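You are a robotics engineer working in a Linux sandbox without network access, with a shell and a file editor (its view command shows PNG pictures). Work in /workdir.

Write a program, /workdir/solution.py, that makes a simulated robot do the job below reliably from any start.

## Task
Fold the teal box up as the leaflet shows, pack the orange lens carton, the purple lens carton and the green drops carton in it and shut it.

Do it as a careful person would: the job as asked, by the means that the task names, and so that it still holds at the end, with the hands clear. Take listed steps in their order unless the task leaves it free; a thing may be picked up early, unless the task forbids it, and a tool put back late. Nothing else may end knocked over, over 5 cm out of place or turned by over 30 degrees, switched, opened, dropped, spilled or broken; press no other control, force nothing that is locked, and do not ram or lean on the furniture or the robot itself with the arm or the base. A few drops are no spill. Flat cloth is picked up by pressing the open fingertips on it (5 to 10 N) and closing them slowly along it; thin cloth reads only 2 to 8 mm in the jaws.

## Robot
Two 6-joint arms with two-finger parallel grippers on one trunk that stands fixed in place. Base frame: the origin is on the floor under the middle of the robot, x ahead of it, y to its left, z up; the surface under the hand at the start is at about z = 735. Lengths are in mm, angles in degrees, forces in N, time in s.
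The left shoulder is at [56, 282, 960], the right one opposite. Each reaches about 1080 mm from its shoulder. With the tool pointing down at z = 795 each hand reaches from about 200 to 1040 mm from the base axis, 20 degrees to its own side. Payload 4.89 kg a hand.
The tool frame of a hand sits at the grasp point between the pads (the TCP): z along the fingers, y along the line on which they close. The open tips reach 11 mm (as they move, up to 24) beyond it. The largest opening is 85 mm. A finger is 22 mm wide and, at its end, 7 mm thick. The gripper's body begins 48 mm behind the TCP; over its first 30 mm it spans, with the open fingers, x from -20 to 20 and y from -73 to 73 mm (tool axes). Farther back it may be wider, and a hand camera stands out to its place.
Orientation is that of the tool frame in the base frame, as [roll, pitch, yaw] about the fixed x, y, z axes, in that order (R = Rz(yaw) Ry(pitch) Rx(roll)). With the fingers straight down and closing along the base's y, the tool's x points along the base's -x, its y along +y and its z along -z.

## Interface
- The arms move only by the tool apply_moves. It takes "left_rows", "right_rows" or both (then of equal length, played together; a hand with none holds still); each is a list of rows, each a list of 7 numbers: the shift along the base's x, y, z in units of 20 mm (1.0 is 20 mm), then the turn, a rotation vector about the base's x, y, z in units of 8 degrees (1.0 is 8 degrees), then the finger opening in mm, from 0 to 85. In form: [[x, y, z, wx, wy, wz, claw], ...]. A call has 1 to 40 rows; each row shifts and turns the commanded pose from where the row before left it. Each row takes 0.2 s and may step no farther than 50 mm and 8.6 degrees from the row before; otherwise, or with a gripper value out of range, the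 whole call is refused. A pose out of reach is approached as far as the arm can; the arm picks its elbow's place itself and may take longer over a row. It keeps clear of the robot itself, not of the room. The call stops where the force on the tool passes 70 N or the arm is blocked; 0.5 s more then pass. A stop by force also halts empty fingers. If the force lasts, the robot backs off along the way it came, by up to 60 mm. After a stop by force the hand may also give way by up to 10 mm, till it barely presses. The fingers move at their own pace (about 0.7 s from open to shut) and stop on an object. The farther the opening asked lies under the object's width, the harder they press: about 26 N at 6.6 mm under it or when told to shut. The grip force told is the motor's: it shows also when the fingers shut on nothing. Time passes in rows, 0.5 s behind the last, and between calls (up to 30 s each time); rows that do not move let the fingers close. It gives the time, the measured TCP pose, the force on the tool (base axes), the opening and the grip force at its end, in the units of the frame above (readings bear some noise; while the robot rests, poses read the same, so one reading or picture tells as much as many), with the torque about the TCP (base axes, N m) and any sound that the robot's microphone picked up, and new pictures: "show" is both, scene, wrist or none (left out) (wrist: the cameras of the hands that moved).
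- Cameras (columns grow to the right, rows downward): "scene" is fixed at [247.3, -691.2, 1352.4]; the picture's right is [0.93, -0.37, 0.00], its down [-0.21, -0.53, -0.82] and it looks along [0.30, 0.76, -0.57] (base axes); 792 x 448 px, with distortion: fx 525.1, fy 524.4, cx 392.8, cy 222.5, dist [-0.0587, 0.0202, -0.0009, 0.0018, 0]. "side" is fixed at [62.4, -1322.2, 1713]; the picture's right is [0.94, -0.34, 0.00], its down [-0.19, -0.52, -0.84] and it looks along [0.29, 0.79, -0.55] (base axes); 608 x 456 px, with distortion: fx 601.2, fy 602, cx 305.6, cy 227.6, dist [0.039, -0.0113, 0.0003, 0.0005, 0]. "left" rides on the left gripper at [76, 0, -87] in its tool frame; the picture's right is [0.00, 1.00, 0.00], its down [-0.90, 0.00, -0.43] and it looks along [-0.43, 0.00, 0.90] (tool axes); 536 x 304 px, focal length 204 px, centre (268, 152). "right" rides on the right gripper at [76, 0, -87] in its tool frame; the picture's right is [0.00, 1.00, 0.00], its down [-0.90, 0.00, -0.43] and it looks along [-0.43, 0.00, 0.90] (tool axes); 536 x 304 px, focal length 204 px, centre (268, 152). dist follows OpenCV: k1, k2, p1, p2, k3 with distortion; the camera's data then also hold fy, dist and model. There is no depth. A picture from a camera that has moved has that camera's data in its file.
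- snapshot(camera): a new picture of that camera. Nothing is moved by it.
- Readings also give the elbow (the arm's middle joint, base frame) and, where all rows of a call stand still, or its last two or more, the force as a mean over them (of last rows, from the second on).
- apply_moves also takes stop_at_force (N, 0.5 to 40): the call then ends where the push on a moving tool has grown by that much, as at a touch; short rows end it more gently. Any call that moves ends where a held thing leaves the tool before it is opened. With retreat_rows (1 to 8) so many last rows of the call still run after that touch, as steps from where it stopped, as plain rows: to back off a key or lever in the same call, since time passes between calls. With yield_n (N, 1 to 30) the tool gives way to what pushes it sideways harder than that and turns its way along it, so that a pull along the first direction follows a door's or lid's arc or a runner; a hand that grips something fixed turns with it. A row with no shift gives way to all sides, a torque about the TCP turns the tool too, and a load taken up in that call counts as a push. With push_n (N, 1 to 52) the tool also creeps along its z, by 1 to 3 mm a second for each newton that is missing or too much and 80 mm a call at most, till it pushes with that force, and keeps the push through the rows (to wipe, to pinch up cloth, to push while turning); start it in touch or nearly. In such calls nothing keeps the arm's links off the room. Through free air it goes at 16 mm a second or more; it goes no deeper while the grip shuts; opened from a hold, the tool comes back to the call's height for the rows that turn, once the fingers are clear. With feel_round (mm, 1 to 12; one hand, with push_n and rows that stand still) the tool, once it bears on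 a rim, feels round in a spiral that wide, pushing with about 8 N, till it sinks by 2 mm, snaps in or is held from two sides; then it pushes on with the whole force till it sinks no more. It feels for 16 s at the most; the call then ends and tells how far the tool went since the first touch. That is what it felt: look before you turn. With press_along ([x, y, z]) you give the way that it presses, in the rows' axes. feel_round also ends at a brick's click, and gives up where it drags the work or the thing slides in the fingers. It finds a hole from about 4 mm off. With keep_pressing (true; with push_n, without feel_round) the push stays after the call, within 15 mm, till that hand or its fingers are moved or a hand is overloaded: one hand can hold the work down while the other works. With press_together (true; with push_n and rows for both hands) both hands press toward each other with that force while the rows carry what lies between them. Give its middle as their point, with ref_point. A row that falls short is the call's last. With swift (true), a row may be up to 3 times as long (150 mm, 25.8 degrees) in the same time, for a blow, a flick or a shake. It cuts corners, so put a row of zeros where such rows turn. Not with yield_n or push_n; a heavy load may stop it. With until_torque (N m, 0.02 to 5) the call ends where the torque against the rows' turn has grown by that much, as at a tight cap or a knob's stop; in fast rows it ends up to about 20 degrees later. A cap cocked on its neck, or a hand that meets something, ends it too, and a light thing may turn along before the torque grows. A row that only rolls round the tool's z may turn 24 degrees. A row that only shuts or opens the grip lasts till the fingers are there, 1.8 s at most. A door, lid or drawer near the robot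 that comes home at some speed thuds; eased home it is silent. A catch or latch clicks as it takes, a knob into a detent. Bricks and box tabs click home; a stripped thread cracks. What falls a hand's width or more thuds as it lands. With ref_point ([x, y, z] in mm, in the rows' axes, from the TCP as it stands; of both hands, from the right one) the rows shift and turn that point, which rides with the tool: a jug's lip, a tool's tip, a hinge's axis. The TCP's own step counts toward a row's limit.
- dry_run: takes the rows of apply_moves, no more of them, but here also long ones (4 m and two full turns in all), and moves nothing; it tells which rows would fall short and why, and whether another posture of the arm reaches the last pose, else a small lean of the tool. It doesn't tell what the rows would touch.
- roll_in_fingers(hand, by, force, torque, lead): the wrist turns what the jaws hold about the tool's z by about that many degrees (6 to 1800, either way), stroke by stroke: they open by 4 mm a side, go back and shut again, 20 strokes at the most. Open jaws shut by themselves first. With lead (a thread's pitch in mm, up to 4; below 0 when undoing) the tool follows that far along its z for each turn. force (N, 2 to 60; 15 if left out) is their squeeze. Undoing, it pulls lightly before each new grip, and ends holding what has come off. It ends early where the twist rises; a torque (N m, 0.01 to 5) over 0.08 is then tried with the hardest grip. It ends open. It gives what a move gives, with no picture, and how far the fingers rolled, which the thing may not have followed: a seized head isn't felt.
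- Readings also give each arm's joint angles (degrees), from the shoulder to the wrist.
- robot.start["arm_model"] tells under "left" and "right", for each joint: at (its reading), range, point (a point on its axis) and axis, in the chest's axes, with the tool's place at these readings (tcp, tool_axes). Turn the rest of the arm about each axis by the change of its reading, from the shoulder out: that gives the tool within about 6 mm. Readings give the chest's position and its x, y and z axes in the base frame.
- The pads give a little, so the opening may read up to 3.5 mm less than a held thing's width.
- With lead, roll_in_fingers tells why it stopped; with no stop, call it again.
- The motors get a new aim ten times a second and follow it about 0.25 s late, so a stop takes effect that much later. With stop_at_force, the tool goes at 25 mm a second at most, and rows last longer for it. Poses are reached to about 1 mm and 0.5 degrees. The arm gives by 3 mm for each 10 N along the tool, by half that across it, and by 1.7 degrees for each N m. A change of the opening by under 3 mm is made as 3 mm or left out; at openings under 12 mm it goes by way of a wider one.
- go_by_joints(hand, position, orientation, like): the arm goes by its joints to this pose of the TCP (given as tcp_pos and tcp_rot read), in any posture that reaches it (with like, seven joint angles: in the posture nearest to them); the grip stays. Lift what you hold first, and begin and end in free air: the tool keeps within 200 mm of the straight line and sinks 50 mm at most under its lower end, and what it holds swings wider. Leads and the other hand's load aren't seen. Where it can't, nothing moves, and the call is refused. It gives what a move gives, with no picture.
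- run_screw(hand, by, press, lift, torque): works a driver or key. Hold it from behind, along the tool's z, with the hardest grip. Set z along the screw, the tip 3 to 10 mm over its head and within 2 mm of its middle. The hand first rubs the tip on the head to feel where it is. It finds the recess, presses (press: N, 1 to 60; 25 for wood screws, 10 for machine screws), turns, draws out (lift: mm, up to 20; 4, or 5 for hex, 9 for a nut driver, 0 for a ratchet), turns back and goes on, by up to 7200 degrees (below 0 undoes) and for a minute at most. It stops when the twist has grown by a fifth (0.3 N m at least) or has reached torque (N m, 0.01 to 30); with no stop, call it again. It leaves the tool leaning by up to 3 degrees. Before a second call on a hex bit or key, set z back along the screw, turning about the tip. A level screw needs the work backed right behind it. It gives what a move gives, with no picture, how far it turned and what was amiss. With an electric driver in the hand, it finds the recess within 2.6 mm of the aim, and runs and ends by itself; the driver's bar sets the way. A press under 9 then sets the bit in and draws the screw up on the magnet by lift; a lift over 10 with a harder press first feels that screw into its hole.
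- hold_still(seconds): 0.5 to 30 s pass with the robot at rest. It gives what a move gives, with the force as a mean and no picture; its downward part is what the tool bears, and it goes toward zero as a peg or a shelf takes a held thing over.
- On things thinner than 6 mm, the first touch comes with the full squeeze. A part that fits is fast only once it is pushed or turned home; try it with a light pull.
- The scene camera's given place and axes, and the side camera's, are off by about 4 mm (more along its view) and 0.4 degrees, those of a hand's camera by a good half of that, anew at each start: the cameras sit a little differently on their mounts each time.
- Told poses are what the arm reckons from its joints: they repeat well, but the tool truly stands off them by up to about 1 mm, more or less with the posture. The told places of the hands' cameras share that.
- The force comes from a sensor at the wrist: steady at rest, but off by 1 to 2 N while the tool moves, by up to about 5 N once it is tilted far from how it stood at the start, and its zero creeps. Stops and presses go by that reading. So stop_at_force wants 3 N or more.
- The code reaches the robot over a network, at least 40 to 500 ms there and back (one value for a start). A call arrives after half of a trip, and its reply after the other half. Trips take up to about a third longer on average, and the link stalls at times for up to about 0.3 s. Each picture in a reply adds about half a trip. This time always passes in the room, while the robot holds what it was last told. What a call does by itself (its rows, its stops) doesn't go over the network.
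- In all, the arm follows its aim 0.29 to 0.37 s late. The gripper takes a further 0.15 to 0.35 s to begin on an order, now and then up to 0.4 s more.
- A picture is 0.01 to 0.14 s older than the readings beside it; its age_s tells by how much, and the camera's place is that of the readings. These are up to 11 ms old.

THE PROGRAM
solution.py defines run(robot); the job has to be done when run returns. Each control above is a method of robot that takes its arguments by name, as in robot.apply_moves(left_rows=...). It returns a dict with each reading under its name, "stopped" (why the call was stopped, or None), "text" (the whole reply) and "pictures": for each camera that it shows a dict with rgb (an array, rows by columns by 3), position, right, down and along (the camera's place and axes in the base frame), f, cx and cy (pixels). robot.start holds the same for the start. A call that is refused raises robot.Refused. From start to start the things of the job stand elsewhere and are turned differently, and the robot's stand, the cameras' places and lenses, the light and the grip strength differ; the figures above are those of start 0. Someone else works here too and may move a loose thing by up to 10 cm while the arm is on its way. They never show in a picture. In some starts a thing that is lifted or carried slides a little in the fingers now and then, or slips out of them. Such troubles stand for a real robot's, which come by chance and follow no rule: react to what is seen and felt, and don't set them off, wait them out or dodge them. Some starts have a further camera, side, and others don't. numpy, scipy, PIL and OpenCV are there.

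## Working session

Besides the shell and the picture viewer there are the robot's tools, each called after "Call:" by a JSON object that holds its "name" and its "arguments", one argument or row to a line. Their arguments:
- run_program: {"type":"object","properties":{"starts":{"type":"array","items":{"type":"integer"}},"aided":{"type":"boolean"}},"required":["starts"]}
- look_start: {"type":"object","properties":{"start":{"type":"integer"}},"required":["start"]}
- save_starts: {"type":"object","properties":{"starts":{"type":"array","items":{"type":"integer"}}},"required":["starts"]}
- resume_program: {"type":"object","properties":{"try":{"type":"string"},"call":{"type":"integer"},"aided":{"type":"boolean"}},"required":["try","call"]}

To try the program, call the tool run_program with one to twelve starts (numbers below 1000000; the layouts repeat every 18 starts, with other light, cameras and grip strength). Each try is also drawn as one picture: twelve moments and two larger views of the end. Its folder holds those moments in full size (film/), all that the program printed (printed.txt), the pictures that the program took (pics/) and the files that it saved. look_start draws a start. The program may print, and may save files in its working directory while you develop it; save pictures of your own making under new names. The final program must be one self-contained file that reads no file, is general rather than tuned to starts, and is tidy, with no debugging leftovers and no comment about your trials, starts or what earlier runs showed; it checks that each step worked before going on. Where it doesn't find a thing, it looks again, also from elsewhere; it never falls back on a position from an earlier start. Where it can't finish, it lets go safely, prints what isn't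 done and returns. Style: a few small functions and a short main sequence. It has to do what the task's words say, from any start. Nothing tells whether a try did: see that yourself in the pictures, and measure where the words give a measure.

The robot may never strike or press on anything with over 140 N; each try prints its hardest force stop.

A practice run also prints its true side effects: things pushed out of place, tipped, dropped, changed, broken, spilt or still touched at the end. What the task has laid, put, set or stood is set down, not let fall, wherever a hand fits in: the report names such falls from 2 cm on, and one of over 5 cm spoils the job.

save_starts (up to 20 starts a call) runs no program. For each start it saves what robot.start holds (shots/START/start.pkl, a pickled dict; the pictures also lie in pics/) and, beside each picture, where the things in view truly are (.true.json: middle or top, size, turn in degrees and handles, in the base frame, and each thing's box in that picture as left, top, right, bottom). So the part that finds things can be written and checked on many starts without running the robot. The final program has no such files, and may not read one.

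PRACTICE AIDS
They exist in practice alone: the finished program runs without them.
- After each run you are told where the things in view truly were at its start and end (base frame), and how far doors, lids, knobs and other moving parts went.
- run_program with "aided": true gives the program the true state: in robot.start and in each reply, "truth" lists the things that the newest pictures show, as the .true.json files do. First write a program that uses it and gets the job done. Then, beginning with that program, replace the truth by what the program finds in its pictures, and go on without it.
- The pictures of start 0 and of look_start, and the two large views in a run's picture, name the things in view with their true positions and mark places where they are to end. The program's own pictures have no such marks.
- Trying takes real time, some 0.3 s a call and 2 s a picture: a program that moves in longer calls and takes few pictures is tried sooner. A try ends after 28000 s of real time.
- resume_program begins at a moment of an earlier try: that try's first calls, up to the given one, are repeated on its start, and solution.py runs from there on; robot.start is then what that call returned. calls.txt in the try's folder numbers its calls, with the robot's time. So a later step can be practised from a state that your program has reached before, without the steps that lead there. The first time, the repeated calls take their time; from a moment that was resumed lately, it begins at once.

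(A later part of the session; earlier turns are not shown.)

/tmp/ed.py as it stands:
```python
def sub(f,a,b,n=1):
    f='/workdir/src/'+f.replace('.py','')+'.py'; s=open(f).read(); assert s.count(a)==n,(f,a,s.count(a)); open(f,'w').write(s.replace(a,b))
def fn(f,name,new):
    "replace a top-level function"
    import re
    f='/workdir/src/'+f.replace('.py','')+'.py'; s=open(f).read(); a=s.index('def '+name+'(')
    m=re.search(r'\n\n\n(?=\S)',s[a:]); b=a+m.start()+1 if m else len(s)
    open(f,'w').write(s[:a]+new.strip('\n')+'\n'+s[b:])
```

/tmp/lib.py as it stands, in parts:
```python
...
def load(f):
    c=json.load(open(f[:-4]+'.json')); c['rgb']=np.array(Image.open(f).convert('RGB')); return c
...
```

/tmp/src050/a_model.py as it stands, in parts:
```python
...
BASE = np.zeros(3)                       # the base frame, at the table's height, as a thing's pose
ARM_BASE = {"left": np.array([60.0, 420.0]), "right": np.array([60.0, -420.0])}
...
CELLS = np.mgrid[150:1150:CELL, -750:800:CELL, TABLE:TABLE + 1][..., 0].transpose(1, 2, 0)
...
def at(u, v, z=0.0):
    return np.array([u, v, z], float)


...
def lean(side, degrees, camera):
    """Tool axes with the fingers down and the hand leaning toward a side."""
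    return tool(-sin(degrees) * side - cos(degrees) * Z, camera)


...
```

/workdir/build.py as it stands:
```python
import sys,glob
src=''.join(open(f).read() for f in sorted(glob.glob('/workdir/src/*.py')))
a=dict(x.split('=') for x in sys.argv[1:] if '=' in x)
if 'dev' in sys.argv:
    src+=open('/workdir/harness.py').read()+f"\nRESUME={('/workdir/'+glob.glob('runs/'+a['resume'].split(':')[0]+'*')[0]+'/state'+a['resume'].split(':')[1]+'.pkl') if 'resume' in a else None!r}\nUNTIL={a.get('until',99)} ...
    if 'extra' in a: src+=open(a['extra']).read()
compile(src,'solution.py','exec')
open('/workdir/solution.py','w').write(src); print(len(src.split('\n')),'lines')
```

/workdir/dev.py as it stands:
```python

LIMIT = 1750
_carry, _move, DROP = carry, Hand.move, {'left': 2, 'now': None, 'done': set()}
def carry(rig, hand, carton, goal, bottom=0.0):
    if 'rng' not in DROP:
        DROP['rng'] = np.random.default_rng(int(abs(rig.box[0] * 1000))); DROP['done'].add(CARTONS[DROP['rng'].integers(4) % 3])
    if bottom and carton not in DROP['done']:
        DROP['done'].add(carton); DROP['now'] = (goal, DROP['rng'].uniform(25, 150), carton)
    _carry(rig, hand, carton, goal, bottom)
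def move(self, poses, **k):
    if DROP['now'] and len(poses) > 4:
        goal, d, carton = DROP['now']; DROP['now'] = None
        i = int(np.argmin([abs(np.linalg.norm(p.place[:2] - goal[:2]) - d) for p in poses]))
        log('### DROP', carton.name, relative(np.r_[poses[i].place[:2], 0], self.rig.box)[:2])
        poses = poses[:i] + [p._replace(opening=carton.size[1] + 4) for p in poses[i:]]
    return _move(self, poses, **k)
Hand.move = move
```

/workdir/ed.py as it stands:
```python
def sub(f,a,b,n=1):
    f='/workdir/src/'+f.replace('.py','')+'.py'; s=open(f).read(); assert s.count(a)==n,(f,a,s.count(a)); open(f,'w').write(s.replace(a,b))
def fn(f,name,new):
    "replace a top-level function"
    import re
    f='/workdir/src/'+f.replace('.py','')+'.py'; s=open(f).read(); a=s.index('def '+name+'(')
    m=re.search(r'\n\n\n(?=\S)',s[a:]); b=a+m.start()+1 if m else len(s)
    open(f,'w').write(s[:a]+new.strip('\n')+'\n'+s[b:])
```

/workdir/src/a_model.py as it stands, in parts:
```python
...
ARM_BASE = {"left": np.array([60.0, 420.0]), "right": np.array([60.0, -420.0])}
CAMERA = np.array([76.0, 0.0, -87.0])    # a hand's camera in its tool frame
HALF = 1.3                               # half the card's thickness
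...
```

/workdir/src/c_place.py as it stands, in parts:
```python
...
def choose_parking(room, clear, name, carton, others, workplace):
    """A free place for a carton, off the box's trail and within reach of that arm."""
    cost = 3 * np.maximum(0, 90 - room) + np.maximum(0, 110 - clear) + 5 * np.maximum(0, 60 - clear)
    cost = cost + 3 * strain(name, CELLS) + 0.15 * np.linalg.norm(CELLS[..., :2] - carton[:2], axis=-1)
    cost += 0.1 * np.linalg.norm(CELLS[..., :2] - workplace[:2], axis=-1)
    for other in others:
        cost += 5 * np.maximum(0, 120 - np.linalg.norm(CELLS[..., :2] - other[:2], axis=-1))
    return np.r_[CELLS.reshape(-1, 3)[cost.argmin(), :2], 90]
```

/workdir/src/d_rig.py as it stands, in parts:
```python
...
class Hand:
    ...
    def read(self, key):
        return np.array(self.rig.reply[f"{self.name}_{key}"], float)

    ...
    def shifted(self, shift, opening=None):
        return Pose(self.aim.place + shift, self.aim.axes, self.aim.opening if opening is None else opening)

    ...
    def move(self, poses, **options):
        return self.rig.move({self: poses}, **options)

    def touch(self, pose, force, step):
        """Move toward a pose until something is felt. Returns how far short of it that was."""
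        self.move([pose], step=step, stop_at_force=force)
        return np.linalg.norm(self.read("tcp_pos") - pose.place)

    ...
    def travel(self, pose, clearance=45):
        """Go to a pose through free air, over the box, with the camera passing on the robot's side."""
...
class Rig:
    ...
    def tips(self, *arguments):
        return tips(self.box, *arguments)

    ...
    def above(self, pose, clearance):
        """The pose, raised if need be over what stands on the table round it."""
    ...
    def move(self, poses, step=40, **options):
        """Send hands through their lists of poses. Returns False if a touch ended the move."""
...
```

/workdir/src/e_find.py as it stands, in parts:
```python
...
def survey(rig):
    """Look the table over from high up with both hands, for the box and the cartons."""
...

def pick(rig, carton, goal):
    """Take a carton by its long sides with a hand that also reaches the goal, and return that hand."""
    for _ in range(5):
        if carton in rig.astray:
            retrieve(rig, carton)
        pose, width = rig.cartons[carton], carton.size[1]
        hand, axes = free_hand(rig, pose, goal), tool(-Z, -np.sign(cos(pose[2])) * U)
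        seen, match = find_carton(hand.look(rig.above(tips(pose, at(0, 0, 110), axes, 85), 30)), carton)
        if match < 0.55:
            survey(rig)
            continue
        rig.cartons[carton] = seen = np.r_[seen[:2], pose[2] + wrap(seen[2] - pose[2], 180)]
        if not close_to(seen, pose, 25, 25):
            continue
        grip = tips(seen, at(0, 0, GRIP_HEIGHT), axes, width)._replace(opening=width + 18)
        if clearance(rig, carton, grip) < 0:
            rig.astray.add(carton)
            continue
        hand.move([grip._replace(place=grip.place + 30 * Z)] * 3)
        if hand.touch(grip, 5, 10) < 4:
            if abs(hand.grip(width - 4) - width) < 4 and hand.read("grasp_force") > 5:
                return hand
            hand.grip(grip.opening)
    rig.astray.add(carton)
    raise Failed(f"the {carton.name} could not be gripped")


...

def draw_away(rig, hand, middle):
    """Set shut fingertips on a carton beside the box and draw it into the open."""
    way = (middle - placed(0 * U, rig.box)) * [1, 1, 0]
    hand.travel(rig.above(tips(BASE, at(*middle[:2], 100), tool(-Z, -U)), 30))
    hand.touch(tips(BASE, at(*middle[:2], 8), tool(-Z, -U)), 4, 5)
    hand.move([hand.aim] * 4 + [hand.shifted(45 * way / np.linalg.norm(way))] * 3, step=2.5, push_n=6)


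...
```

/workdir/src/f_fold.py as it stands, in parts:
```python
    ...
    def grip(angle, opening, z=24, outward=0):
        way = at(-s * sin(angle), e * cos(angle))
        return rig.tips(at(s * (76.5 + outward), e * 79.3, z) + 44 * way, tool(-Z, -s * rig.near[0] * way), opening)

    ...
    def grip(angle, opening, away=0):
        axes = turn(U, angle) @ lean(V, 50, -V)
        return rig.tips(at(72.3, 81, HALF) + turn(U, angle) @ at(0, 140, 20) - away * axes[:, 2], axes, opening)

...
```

```bash
cd /workdir; cp -r src /tmp/src056; python3 - <<'E'
exec(open('/workdir/ed.py').read())
fn('c_place','strain','''
def strain(name, points, margin=0):
    """By how much these points lie outside the comfortable reach of an arm."""
    distance = np.linalg.norm(points[..., :2] - ARM_BASE[name], axis=-1)
    across = -np.sign(ARM_BASE[name][1]) * points[..., 1]
    return np.maximum(0, abs(distance - MID_REACH) - 260 + margin) + 2 * np.maximum(0, across - 200)
''')
sub('a_model','''CAMERA = np.array''','''MID_REACH = 590                          # the distance from its base at which an arm works best
CAMERA = np.array''')
sub('c_place','3 * strain(name, CELLS) +','3 * strain(name, CELLS, 60) +')
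fn('e_find','draw_away','''
def draw(rig, hand, place, way):
    """Set shut fingertips on a carton that can't be gripped where it is, and draw it over the table."""
    way = at(*way[:2]) / np.hypot(*way[:2])
    axes = lean(way, 20, -U)
    hand.travel(rig.above(tips(BASE, at(*place[:2], 100), axes), 30))
    hand.touch(tips(BASE, at(*place[:2], 8), axes), 4, 5)
    hand.move([hand.aim] * 4 + [hand.shifted(45 * way)] * 3, step=2.5, push_n=6, press_along=[0, 0, -1])
''')
sub('e_find','draw_away(rig, hand, middle)','draw(rig, hand, middle, middle - rig.box)')
sub('e_find','''        hand.move([grip._replace(place=grip.place + 30 * Z)] * 3)
        if hand.touch(grip, 5, 10) < 4:
            if abs(hand.grip(width - 4) - width) < 4 and hand.read("grasp_force") > 5:
                return hand
            hand.grip(grip.opening)
''','''        try:
            if close_on(hand, grip, width):
                return hand
        except OutOfReach:
            outward = seen[:2] - ARM_BASE[hand.name]
            draw(rig, hand, seen, outward * (MID_REACH - np.linalg.norm(outward)))
''')
sub('e_find','''def pick(rig, carton, goal):
    """Take a carton by its long sides with a hand that also reaches the goal, and return that hand."""
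    for _ in range(5):''','''def close_on(hand, grip, width):
    """Come down to a grip and close the fingers. Returns whether they hold something of that width."""
    hand.move([grip._replace(place=grip.place + 30 * Z)] * 3)
    if hand.touch(grip, 5, 10) < 4:
        if abs(hand.grip(width - 4) - width) < 4 and hand.read("grasp_force") > 5:
            return True
        hand.grip(grip.opening)
    return False


def pick(rig, carton, goal):
    """Take a carton by its long sides with a hand that also reaches the goal, and return that hand."""
    for _ in range(7):''')
E
ls runs | grep -E "start(13|31|49)$"; grep "===== 12" runs/*_start31/log.txt runs/*_start13/log.txt
```

```text
047_start31
runs/047_start31/log.txt:===== 12 pack the green drops carton state 278grep: runs/*_start13/log.txt: No such file or directory
```

```bash
cd /workdir; cp runs/047_start31/state278.pkl runs/056_start67/state293.pkl; cat > dev4.py <<'E'

LIMIT = 1900
WATCH = ('draw',)
def _load(rig, path):
    S = pickle.load(open(path, 'rb'))
    for k in _KEEP: setattr(rig, k, S[k])
    rig.box = np.array([477., -25, 0]); rig.workplace = rig.box.copy()
    rig.front, rig.back = (rig.hands[n] for n in S['roles'])
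    survey(rig)
    return 12
E
python3 -c "
import pickle;S=pickle.load(open('runs/056_start67/state293.pkl','rb'));print(S['box'],S['workplace'],S['angles'],S['roles'],S['number'])"; python3 build.py dev resume=056_start67:293 extra=dev4.py
```

```text
[477.65335479 -22.58546417  -1.03619466] [470. -30.   0.] {'back': np.float64(41.11356224562443), 'flap': np.float64(57.74136737579749), ('wing', -1): np.float64(96.73353786749605), ('wing', 1): np.float64(96.7848857438462), 'inner': 90, 'front': 90, ('side', -1): 90, ('side', 1): 90, ('ear', 1, -1): 89, ('ear', -1, -1): 89, 'top': 90, ('ear', 1, 1): 89, ('ear', -1, 1): 89} ('right', 'left') 12
1364 lines
```

Call:
{"name": "resume_program", "arguments": {
  "try": "056_start67",
  "call": 293,
  "aided": true
}}

```text
start 67: the program ran to its end; ended at 1114 s after 108 calls; force stops 0; side effects: none; picture: runs/057_start67/film.png
truly, at the start (base frame, mm): teal box middle [522.0, 128.0, 736.0], turned 15.0 degrees; orange lens carton middle [679.0, -191.0, 744.0], turned 64.0 degrees; teal box inside top [522.0, 130.0, 738.0], turned 15.0 degrees; purple lens carton middle [514.0, -176.0, 744.0], turned 150.0 degrees; green drops carton middle [320.0, -105.0, 744.0], turned 120.0 degrees; teal box right back ear middle [594.0, 259.0, 736.0], turned to 0.0 degrees (shut 90.0, open 0.0); teal box back wall middle [494.0, 233.0, 736.0], turned to -0.0 degrees (shut 90.0, open 0.0); teal box right side middle [622.0, 155.0, 736.0], turned to -0.0 degrees (shut 90.0, open 0.0); teal box right lid wing middle [556.0, 359.0, 736.0], turned to 0.0 degrees (shut 90.0, open 0.0); teal box lid middle [468.0, 332.0, 736.0], turned to 0.0 degrees (shut 90.0, open 0.0); teal box left back ear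 middle [395.0, 205.0, 736.0], turned to 0.0 degrees (shut 90.0, open 0.0); teal box left side middle [423.0, 101.0, 736.0], turned to -0.0 degrees (shut 90.0, open 0.0); teal box left lid wing middle [377.0, 311.0, 736.0], turned to 0.0 degrees (shut 90.0, open 0.0); teal box right front ear middle [650.0, 51.0, 736.0], turned to -0.0 degrees (shut 90.0, open 0.0); teal box front wall middle [550.0, 23.0, 736.0], turned to -0.0 degrees (shut 90.0, open 0.0); teal box lid flap middle [442.0, 427.0, 736.0], turned to 0.0 degrees (shut 90.0, open 0.0)
truly, at the end (base frame, mm): teal box middle [477.0, -25.0, 736.0], turned 0.0 degrees; orange lens carton middle [520.0, -45.0, 747.0], turned -91.0 degrees; teal box inside top [477.0, -23.0, 738.0], turned 0.0 degrees; teal box wall top middle [478.0, -103.0, 789.0], turned to 93.2 degrees (shut 90.0, open 0.0); teal box right front ear middle [525.0, -103.0, 763.0], turned to 89.6 degrees (shut 90.0, open 0.0); teal box front wall middle [478.0, -106.0, 763.0], turned to 89.5 degrees (shut 90.0, open 0.0); teal box lid flap middle [478.0, -95.0, 768.0], turned to 87.3 degrees (shut 90.0, open 0.0); teal box inner wall middle [478.0, -99.0, 763.0], turned to 86.1 degrees (shut 90.0, open 0.0); teal box left front ear middle [430.0, -103.0, 763.0], turned to 89.6 degrees (shut 90.0, open 0.0); teal box right back ear middle [524.0, 54.0, 763.0], turned to 89.5 degrees (shut 90.0, open 0.0); teal box back wall middle [477.0, 58.0, 763.0], turned to 87.6 degrees (shut 90.0, open 0.0); box leaflet middle [858.0, 143.0, 868.0], turned -72.0 degrees; teal box lid middle [477.0, -17.0, 789.0], turned to 92.4 degrees (shut 90.0, open 0.0); teal box right lid wing middle [549.0, -20.0, 769.0], turned to 90.3 degrees (shut 90.0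, open 0.0); teal box right side middle [554.0, -24.0, 763.0], turned to 89.6 degrees (shut 90.0, open 0.0); teal box left back ear middle [430.0, 54.0, 763.0], turned to 89.5 degrees (shut 90.0, open 0.0)
truly, parts that move: teal box right back ear turns from 90 (shut) to 0 (open) degrees: 0 at the start, -25 to 150.4 on the way, 89.5 at the end; teal box back wall turns from 90 (shut) to 0 (open) degrees: -0 at the start, -1.4 to 90.5 on the way, 87.6 at the end; teal box right side turns from 90 (shut) to 0 (open) degrees: -0 at the start, -0 to 145.4 on the way, 89.6 at the end; teal box right lid wing turns from 90 (shut) to 0 (open) degrees: 0 at the start, 0 to 160 on the way, 90.3 at the end; teal box lid turns from 90 (shut) to 0 (open) degrees: 0 at the start, -1 to 92.4 on the way, 92.4 at the end; teal box left back ear turns from 90 (shut) to 0 (open) degrees: 0 at the start, -21.8 to 151.3 on the way, 89.5 at the end; teal box left side turns from 90 (shut) to 0 (open) degrees: -0 at the start, -0 to 144.3 on the way, 89.6 at the end; teal box left lid wing turns from 90 (shut) to 0 (open) degrees: 0 at the start, 0 to 159.9 on the way, 93.5 at the end
done
```

```bash
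cd /workdir; grep -v "fit_box" runs/057_start67/log.txt | sed -n 1,70p | cut -c1-210 | sed -E 's/ (BW|LF|FW|IW|L[BFLS][EW]?|R[BFLS][EW]?|WT|LID)=[-0-9]+//g'
```

```text
294 t810 survey:640 l[-37.4 549.9 354.8] F[-0.1  0.8 -0.7] g85.3 e0.2 | r[ -37.2 -500.1  354.8] F[-0.2 -0.2 -0.4] g85.3 e0.2 
295 t812 survey:642 l[-39.2 276.8 341. ] F[0.2 0.7 0.3] g85.3 e0.3 | r[ -39.2 -227.2  340.8] F[ 0.  -0.4 -0.3] g85.3 e0.3 
296 SNAP left [477.0, -25.0, 736.0] 0.0 o[745, -171, 744]90 p[510, -392, 744]-90 g[330, -450, 744]-89
297 SNAP right [477.0, -25.0, 736.0] 0.0 o[745, -171, 744]90 p[510, -392, 744]-90 g[330, -450, 744]-89
298 t815 survey:642 l[199.6 276.4 353.1] F[-0.5  0.7  0. ] g85.3 e1.0 | r[ 199.5 -227.4  352.8] F[ 0.2 -0.1  0.1] g85.3 e0.7 
299 SNAP left [477.0, -25.0, 736.0] 0.0 o[745, -171, 744]90 p[510, -392, 744]-90 g[330, -450, 744]-89
300 SNAP right [477.0, -25.0, 736.0] 0.0 o[745, -171, 744]90 p[510, -392, 744]-90 g[330, -450, 744]-89
===== 12 pack the cartons state 300
301 t843 travel<rest:556 l[-35.3 554.1 260.1] F[0.2 0.6 0. ] g85.3 e0.7 
302 t848 travel<locate:675 r[  0.1 -54.  152.4] F[ 0.1 -0.1  0.1] g85.3 e0.2 
303 SNAP right [477.0, -25.0, 736.0] 0.0 o[745, -171, 744]90 p[510, -392, 744]-90 g[330, -450, 744]-89
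304 t852 travel<still_to_pack:1151 r[-25.4  14.2 118.5] F[ 0.2 -0.4 -0.5] g85.3 e0.7 
305 SNAP right [477.0, -25.0, 736.0] 0.0 o[745, -171, 744]90 p[510, -392, 744]-90 g[330, -450, 744]-89
306 t854 travel<still_to_pack:1151 r[ 25.3  44.4 119.3] F[-0.  -1.1 -0.3] g85.3 e0.5 
307 SNAP right [477.0, -25.0, 736.0] 0.0 o[745, -171, 744]90 p[510, -392, 744]-90 g[330, -450, 744]-89
      carton g [417.3  92.  181.8] 0.06
      carton g [557.7 -37.4  85.4] 0.05
      still_to_pack ['g', 'o', 'p'] 2.5s
308 t857 travel<rest:556 l[-33.8 550.3 260.1] F[-0.4  0.4 -0.1] g85.3 e0.4 
309 t863 travel<pick:763 r[-147.1 -423.5  109.4] F[ 0.1  0.4 -0.5] g85.3 e1.5 
310 SNAP right [477.0, -25.0, 736.0] 0.0 o[745, -171, 744]90 p[510, -392, 744]-90 g[330, -450, 744]-89
      carton g [ 329.6 -451.1  271.1] 0.93
311 t866 close_on:748 r[-147.8 -425.3   36.9] F[ 0.1 -0.1  0. ] g54.4 e0.2 
312 t867 touch<close_on:749 r[-147.7 -425.3   18. ] F[0. 0. 0.] g54.4 e11.2  right hand out of reach, approached as far as the arm can: row 3 (row 3: the arm would meet the robot's body; short by 10.0 mm and 0.
313 t872 travel<draw:855 r[-147.8 -424.5  100.2] F[ 0.1 -0.1 -0.8] g0.0/33 e0.7 
314 t876 touch<draw:856 r[-147.4 -424.9   21.8] F[ 0.7 -0.7  1.3] g0.0/33 e13.8 TOUCH
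          > [477.0, -25.0, 736.0] 0.0 o[745, -171, 744]90 p[510, -392, 744]-90 g[331, -450, 744]-89
315 t882 draw:857 r[-103.3 -430.6   21.6] F[-2.8  0.2  6.6] g0.0/33 e0.6 
          > [477.0, -25.0, 736.0] 0.0 o[745, -171, 744]90 p[510, -392, 744]-90 g[375, -455, 744]-89
316 t884 travel<rest:556 l[-33.9 550.4 260.1] F[ 0.4  0.9 -0.1] g85.3 e0.2 
317 t889 travel<pick:763 r[-147.5 -424.2  108.3] F[-0.1 -0.3 -0.9] g84.7 e1.8 
318 SNAP right [477.0, -25.0, 736.0] 0.0 o[745, -171, 744]90 p[510, -392, 744]-90 g[375, -455, 744]-89
      carton g [ 373.7 -456.3  271.2] 0.93
319 t891 travel<rest:556 l[-33.8 550.3 260.1] F[0.5 0.2 0. ] g85.3 e0.4 
320 t893 travel<pick:763 r[-103.5 -430.7  109.6] F[-0.3  0.  -0.3] g84.7 e0.4 
321 SNAP right [477.0, -25.0, 736.0] 0.0 o[745, -171, 744]90 p[510, -392, 744]-90 g[375, -455, 744]-89
      carton g [ 373.9 -456.5  270.8] 0.93
322 t895 close_on:748 r[-103.7 -430.1   37.5] F[-0.1 -0.1 -0.1] g54.1 e0.9 
323 t897 touch<close_on:749 r[-103.4 -430.4    7.8] F[ 0.   0.  -0.2] g54.1 e1.0 
324 t899 grip<close_on:750 r[-103.5 -430.3    5. ] F[-0.4  0.1  0.2] g35.7/12 e1.1 
325 t905 travel<carry:790 r[-0.5 54.  74.9] F[ 0.   0.3 -0.4] g35.7/12 e1.2 
326 SNAP right [477.0, -25.0, 736.0] 0.0 o[745, -171, 744]90 p[510, -392, 744]-90 g[474, 28, 814]0
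      carton g [473.5  29.8 359.6] 0.84
327 t908 carry:794 r[ 2.7 52.8 75.2] F[-0.2  0.2  0. ] g35.7/12 e0.7 
328 t911 touch<carry:795 r[ 3.  53.1  7.9] F[0.3 0.1 0.5] g35.7/12 e2.2 TOUCH
329 t913 grip<carry:800 r[ 3.  53.2  8.5] F[0.1 0.1 0.1] g40.8 e0.0 
330 t915 carry:801 r[ 2.6 52.8 78.3] F[-0.1 -0.1 -0.5] g40.8 e0.6 
331 t917 travel<rest:556 l[-34.1 550.5 260.1] F[-0.3  1.  -0.7] g85.3 e0.1 
332 t922 travel<locate:675 r[  0.  -53.2 152.7] F[ 0.1 -0.  -0.5] g85.3 e0.7 
333 SNAP right [477.0, -25.0, 736.0] 0.0 o[745, -171, 744]90 p[510, -392, 744]-90 g[478, 28, 747]0
334 t926 travel<still_to_pack:1151 r[-25.5  14.2 118.9] F[ 0.4 -0.9 -0.1] g85.3 e0.5 
335 SNAP right [477.0, -25.0, 736.0] 0.0 o[745, -171, 744]90 p[510, -392, 744]-90 g[478, 28, 747]0
336 t929 travel<still_to_pack:1151 r[ 25.1  44.1 118.9] F[-0.2 -0.6 -0.3] g85.3 e0.2 
337 SNAP right [477.0, -25.0, 736.0] 0.0 o[745, -171, 744]90 p[510, -392, 744]-90 g[478, 28, 747]0
      carton g [475.7  29.3   0.1] 0.88
      carton g [476.2  29.5  -0.7] 0.81
      carton o [ 723.  -122.6    0.3] 0.09
      still_to_pack ['o', 'p'] 4.7s
338 t933 travel<rest:556 l[-34.9 550.2 260. ] F[-0.5  0.6 -0.3] g85.3 e0.1 
339 t940 travel<pick:763 r[ 272.1 -146.1  109. ] F[-0.1  0.3 -0.2] g85.3 e2.0 
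340 SNAP right [477.0, -25.0, 736.0] 0.0 o[745, -171, 744]90 p[510, -392, 744]-90 g[478, 28, 747]0
      carton o [ 743.7 -172.7   89.6] 0.83
341 t942 close_on:748 r[ 267.5 -148.1   37.8] F[-0.  -0.3  0. ] g62.6 e0.2 
342 t944 touch<close_on:749 r[ 267.3 -148.1    7.7] F[ 0.3  0.2 -0.2] g62.6 e0.3 
343 t946 grip<close_on:750 r[ 267.2 -148.1    4.1] F[ 0.3 -0.   0. ] g43.5/12 e0.5 
344 t953 travel<carry:790 r[ 12.7 -15.4  75.8] F[ 0.1  0.2 -0.7] g43.5/12 e1.0 
345 SNAP right [477.0, -25.0, 736.0] 0.0 o[489, -42, 816]-90^1 p[510, -392, 744]-90 g[478, 28, 747]0
      carton o [487.8 -39.8 270.5] 0.82
346 t955 carry:794 r[ 12.5 -17.7  74.8] F[ 0.5 -0.1 -0.7] g43.5/11 e1.0 
347 t959 touch<carry:795 r[ 12.7 -17.6   7.2] F[ 0.4 -0.1  0.5] g43.5/12 e1.4 TOUCH
```

```bash
cd /workdir; python3 build.py dev extra=dev.py
```

```text
1371 lines
```

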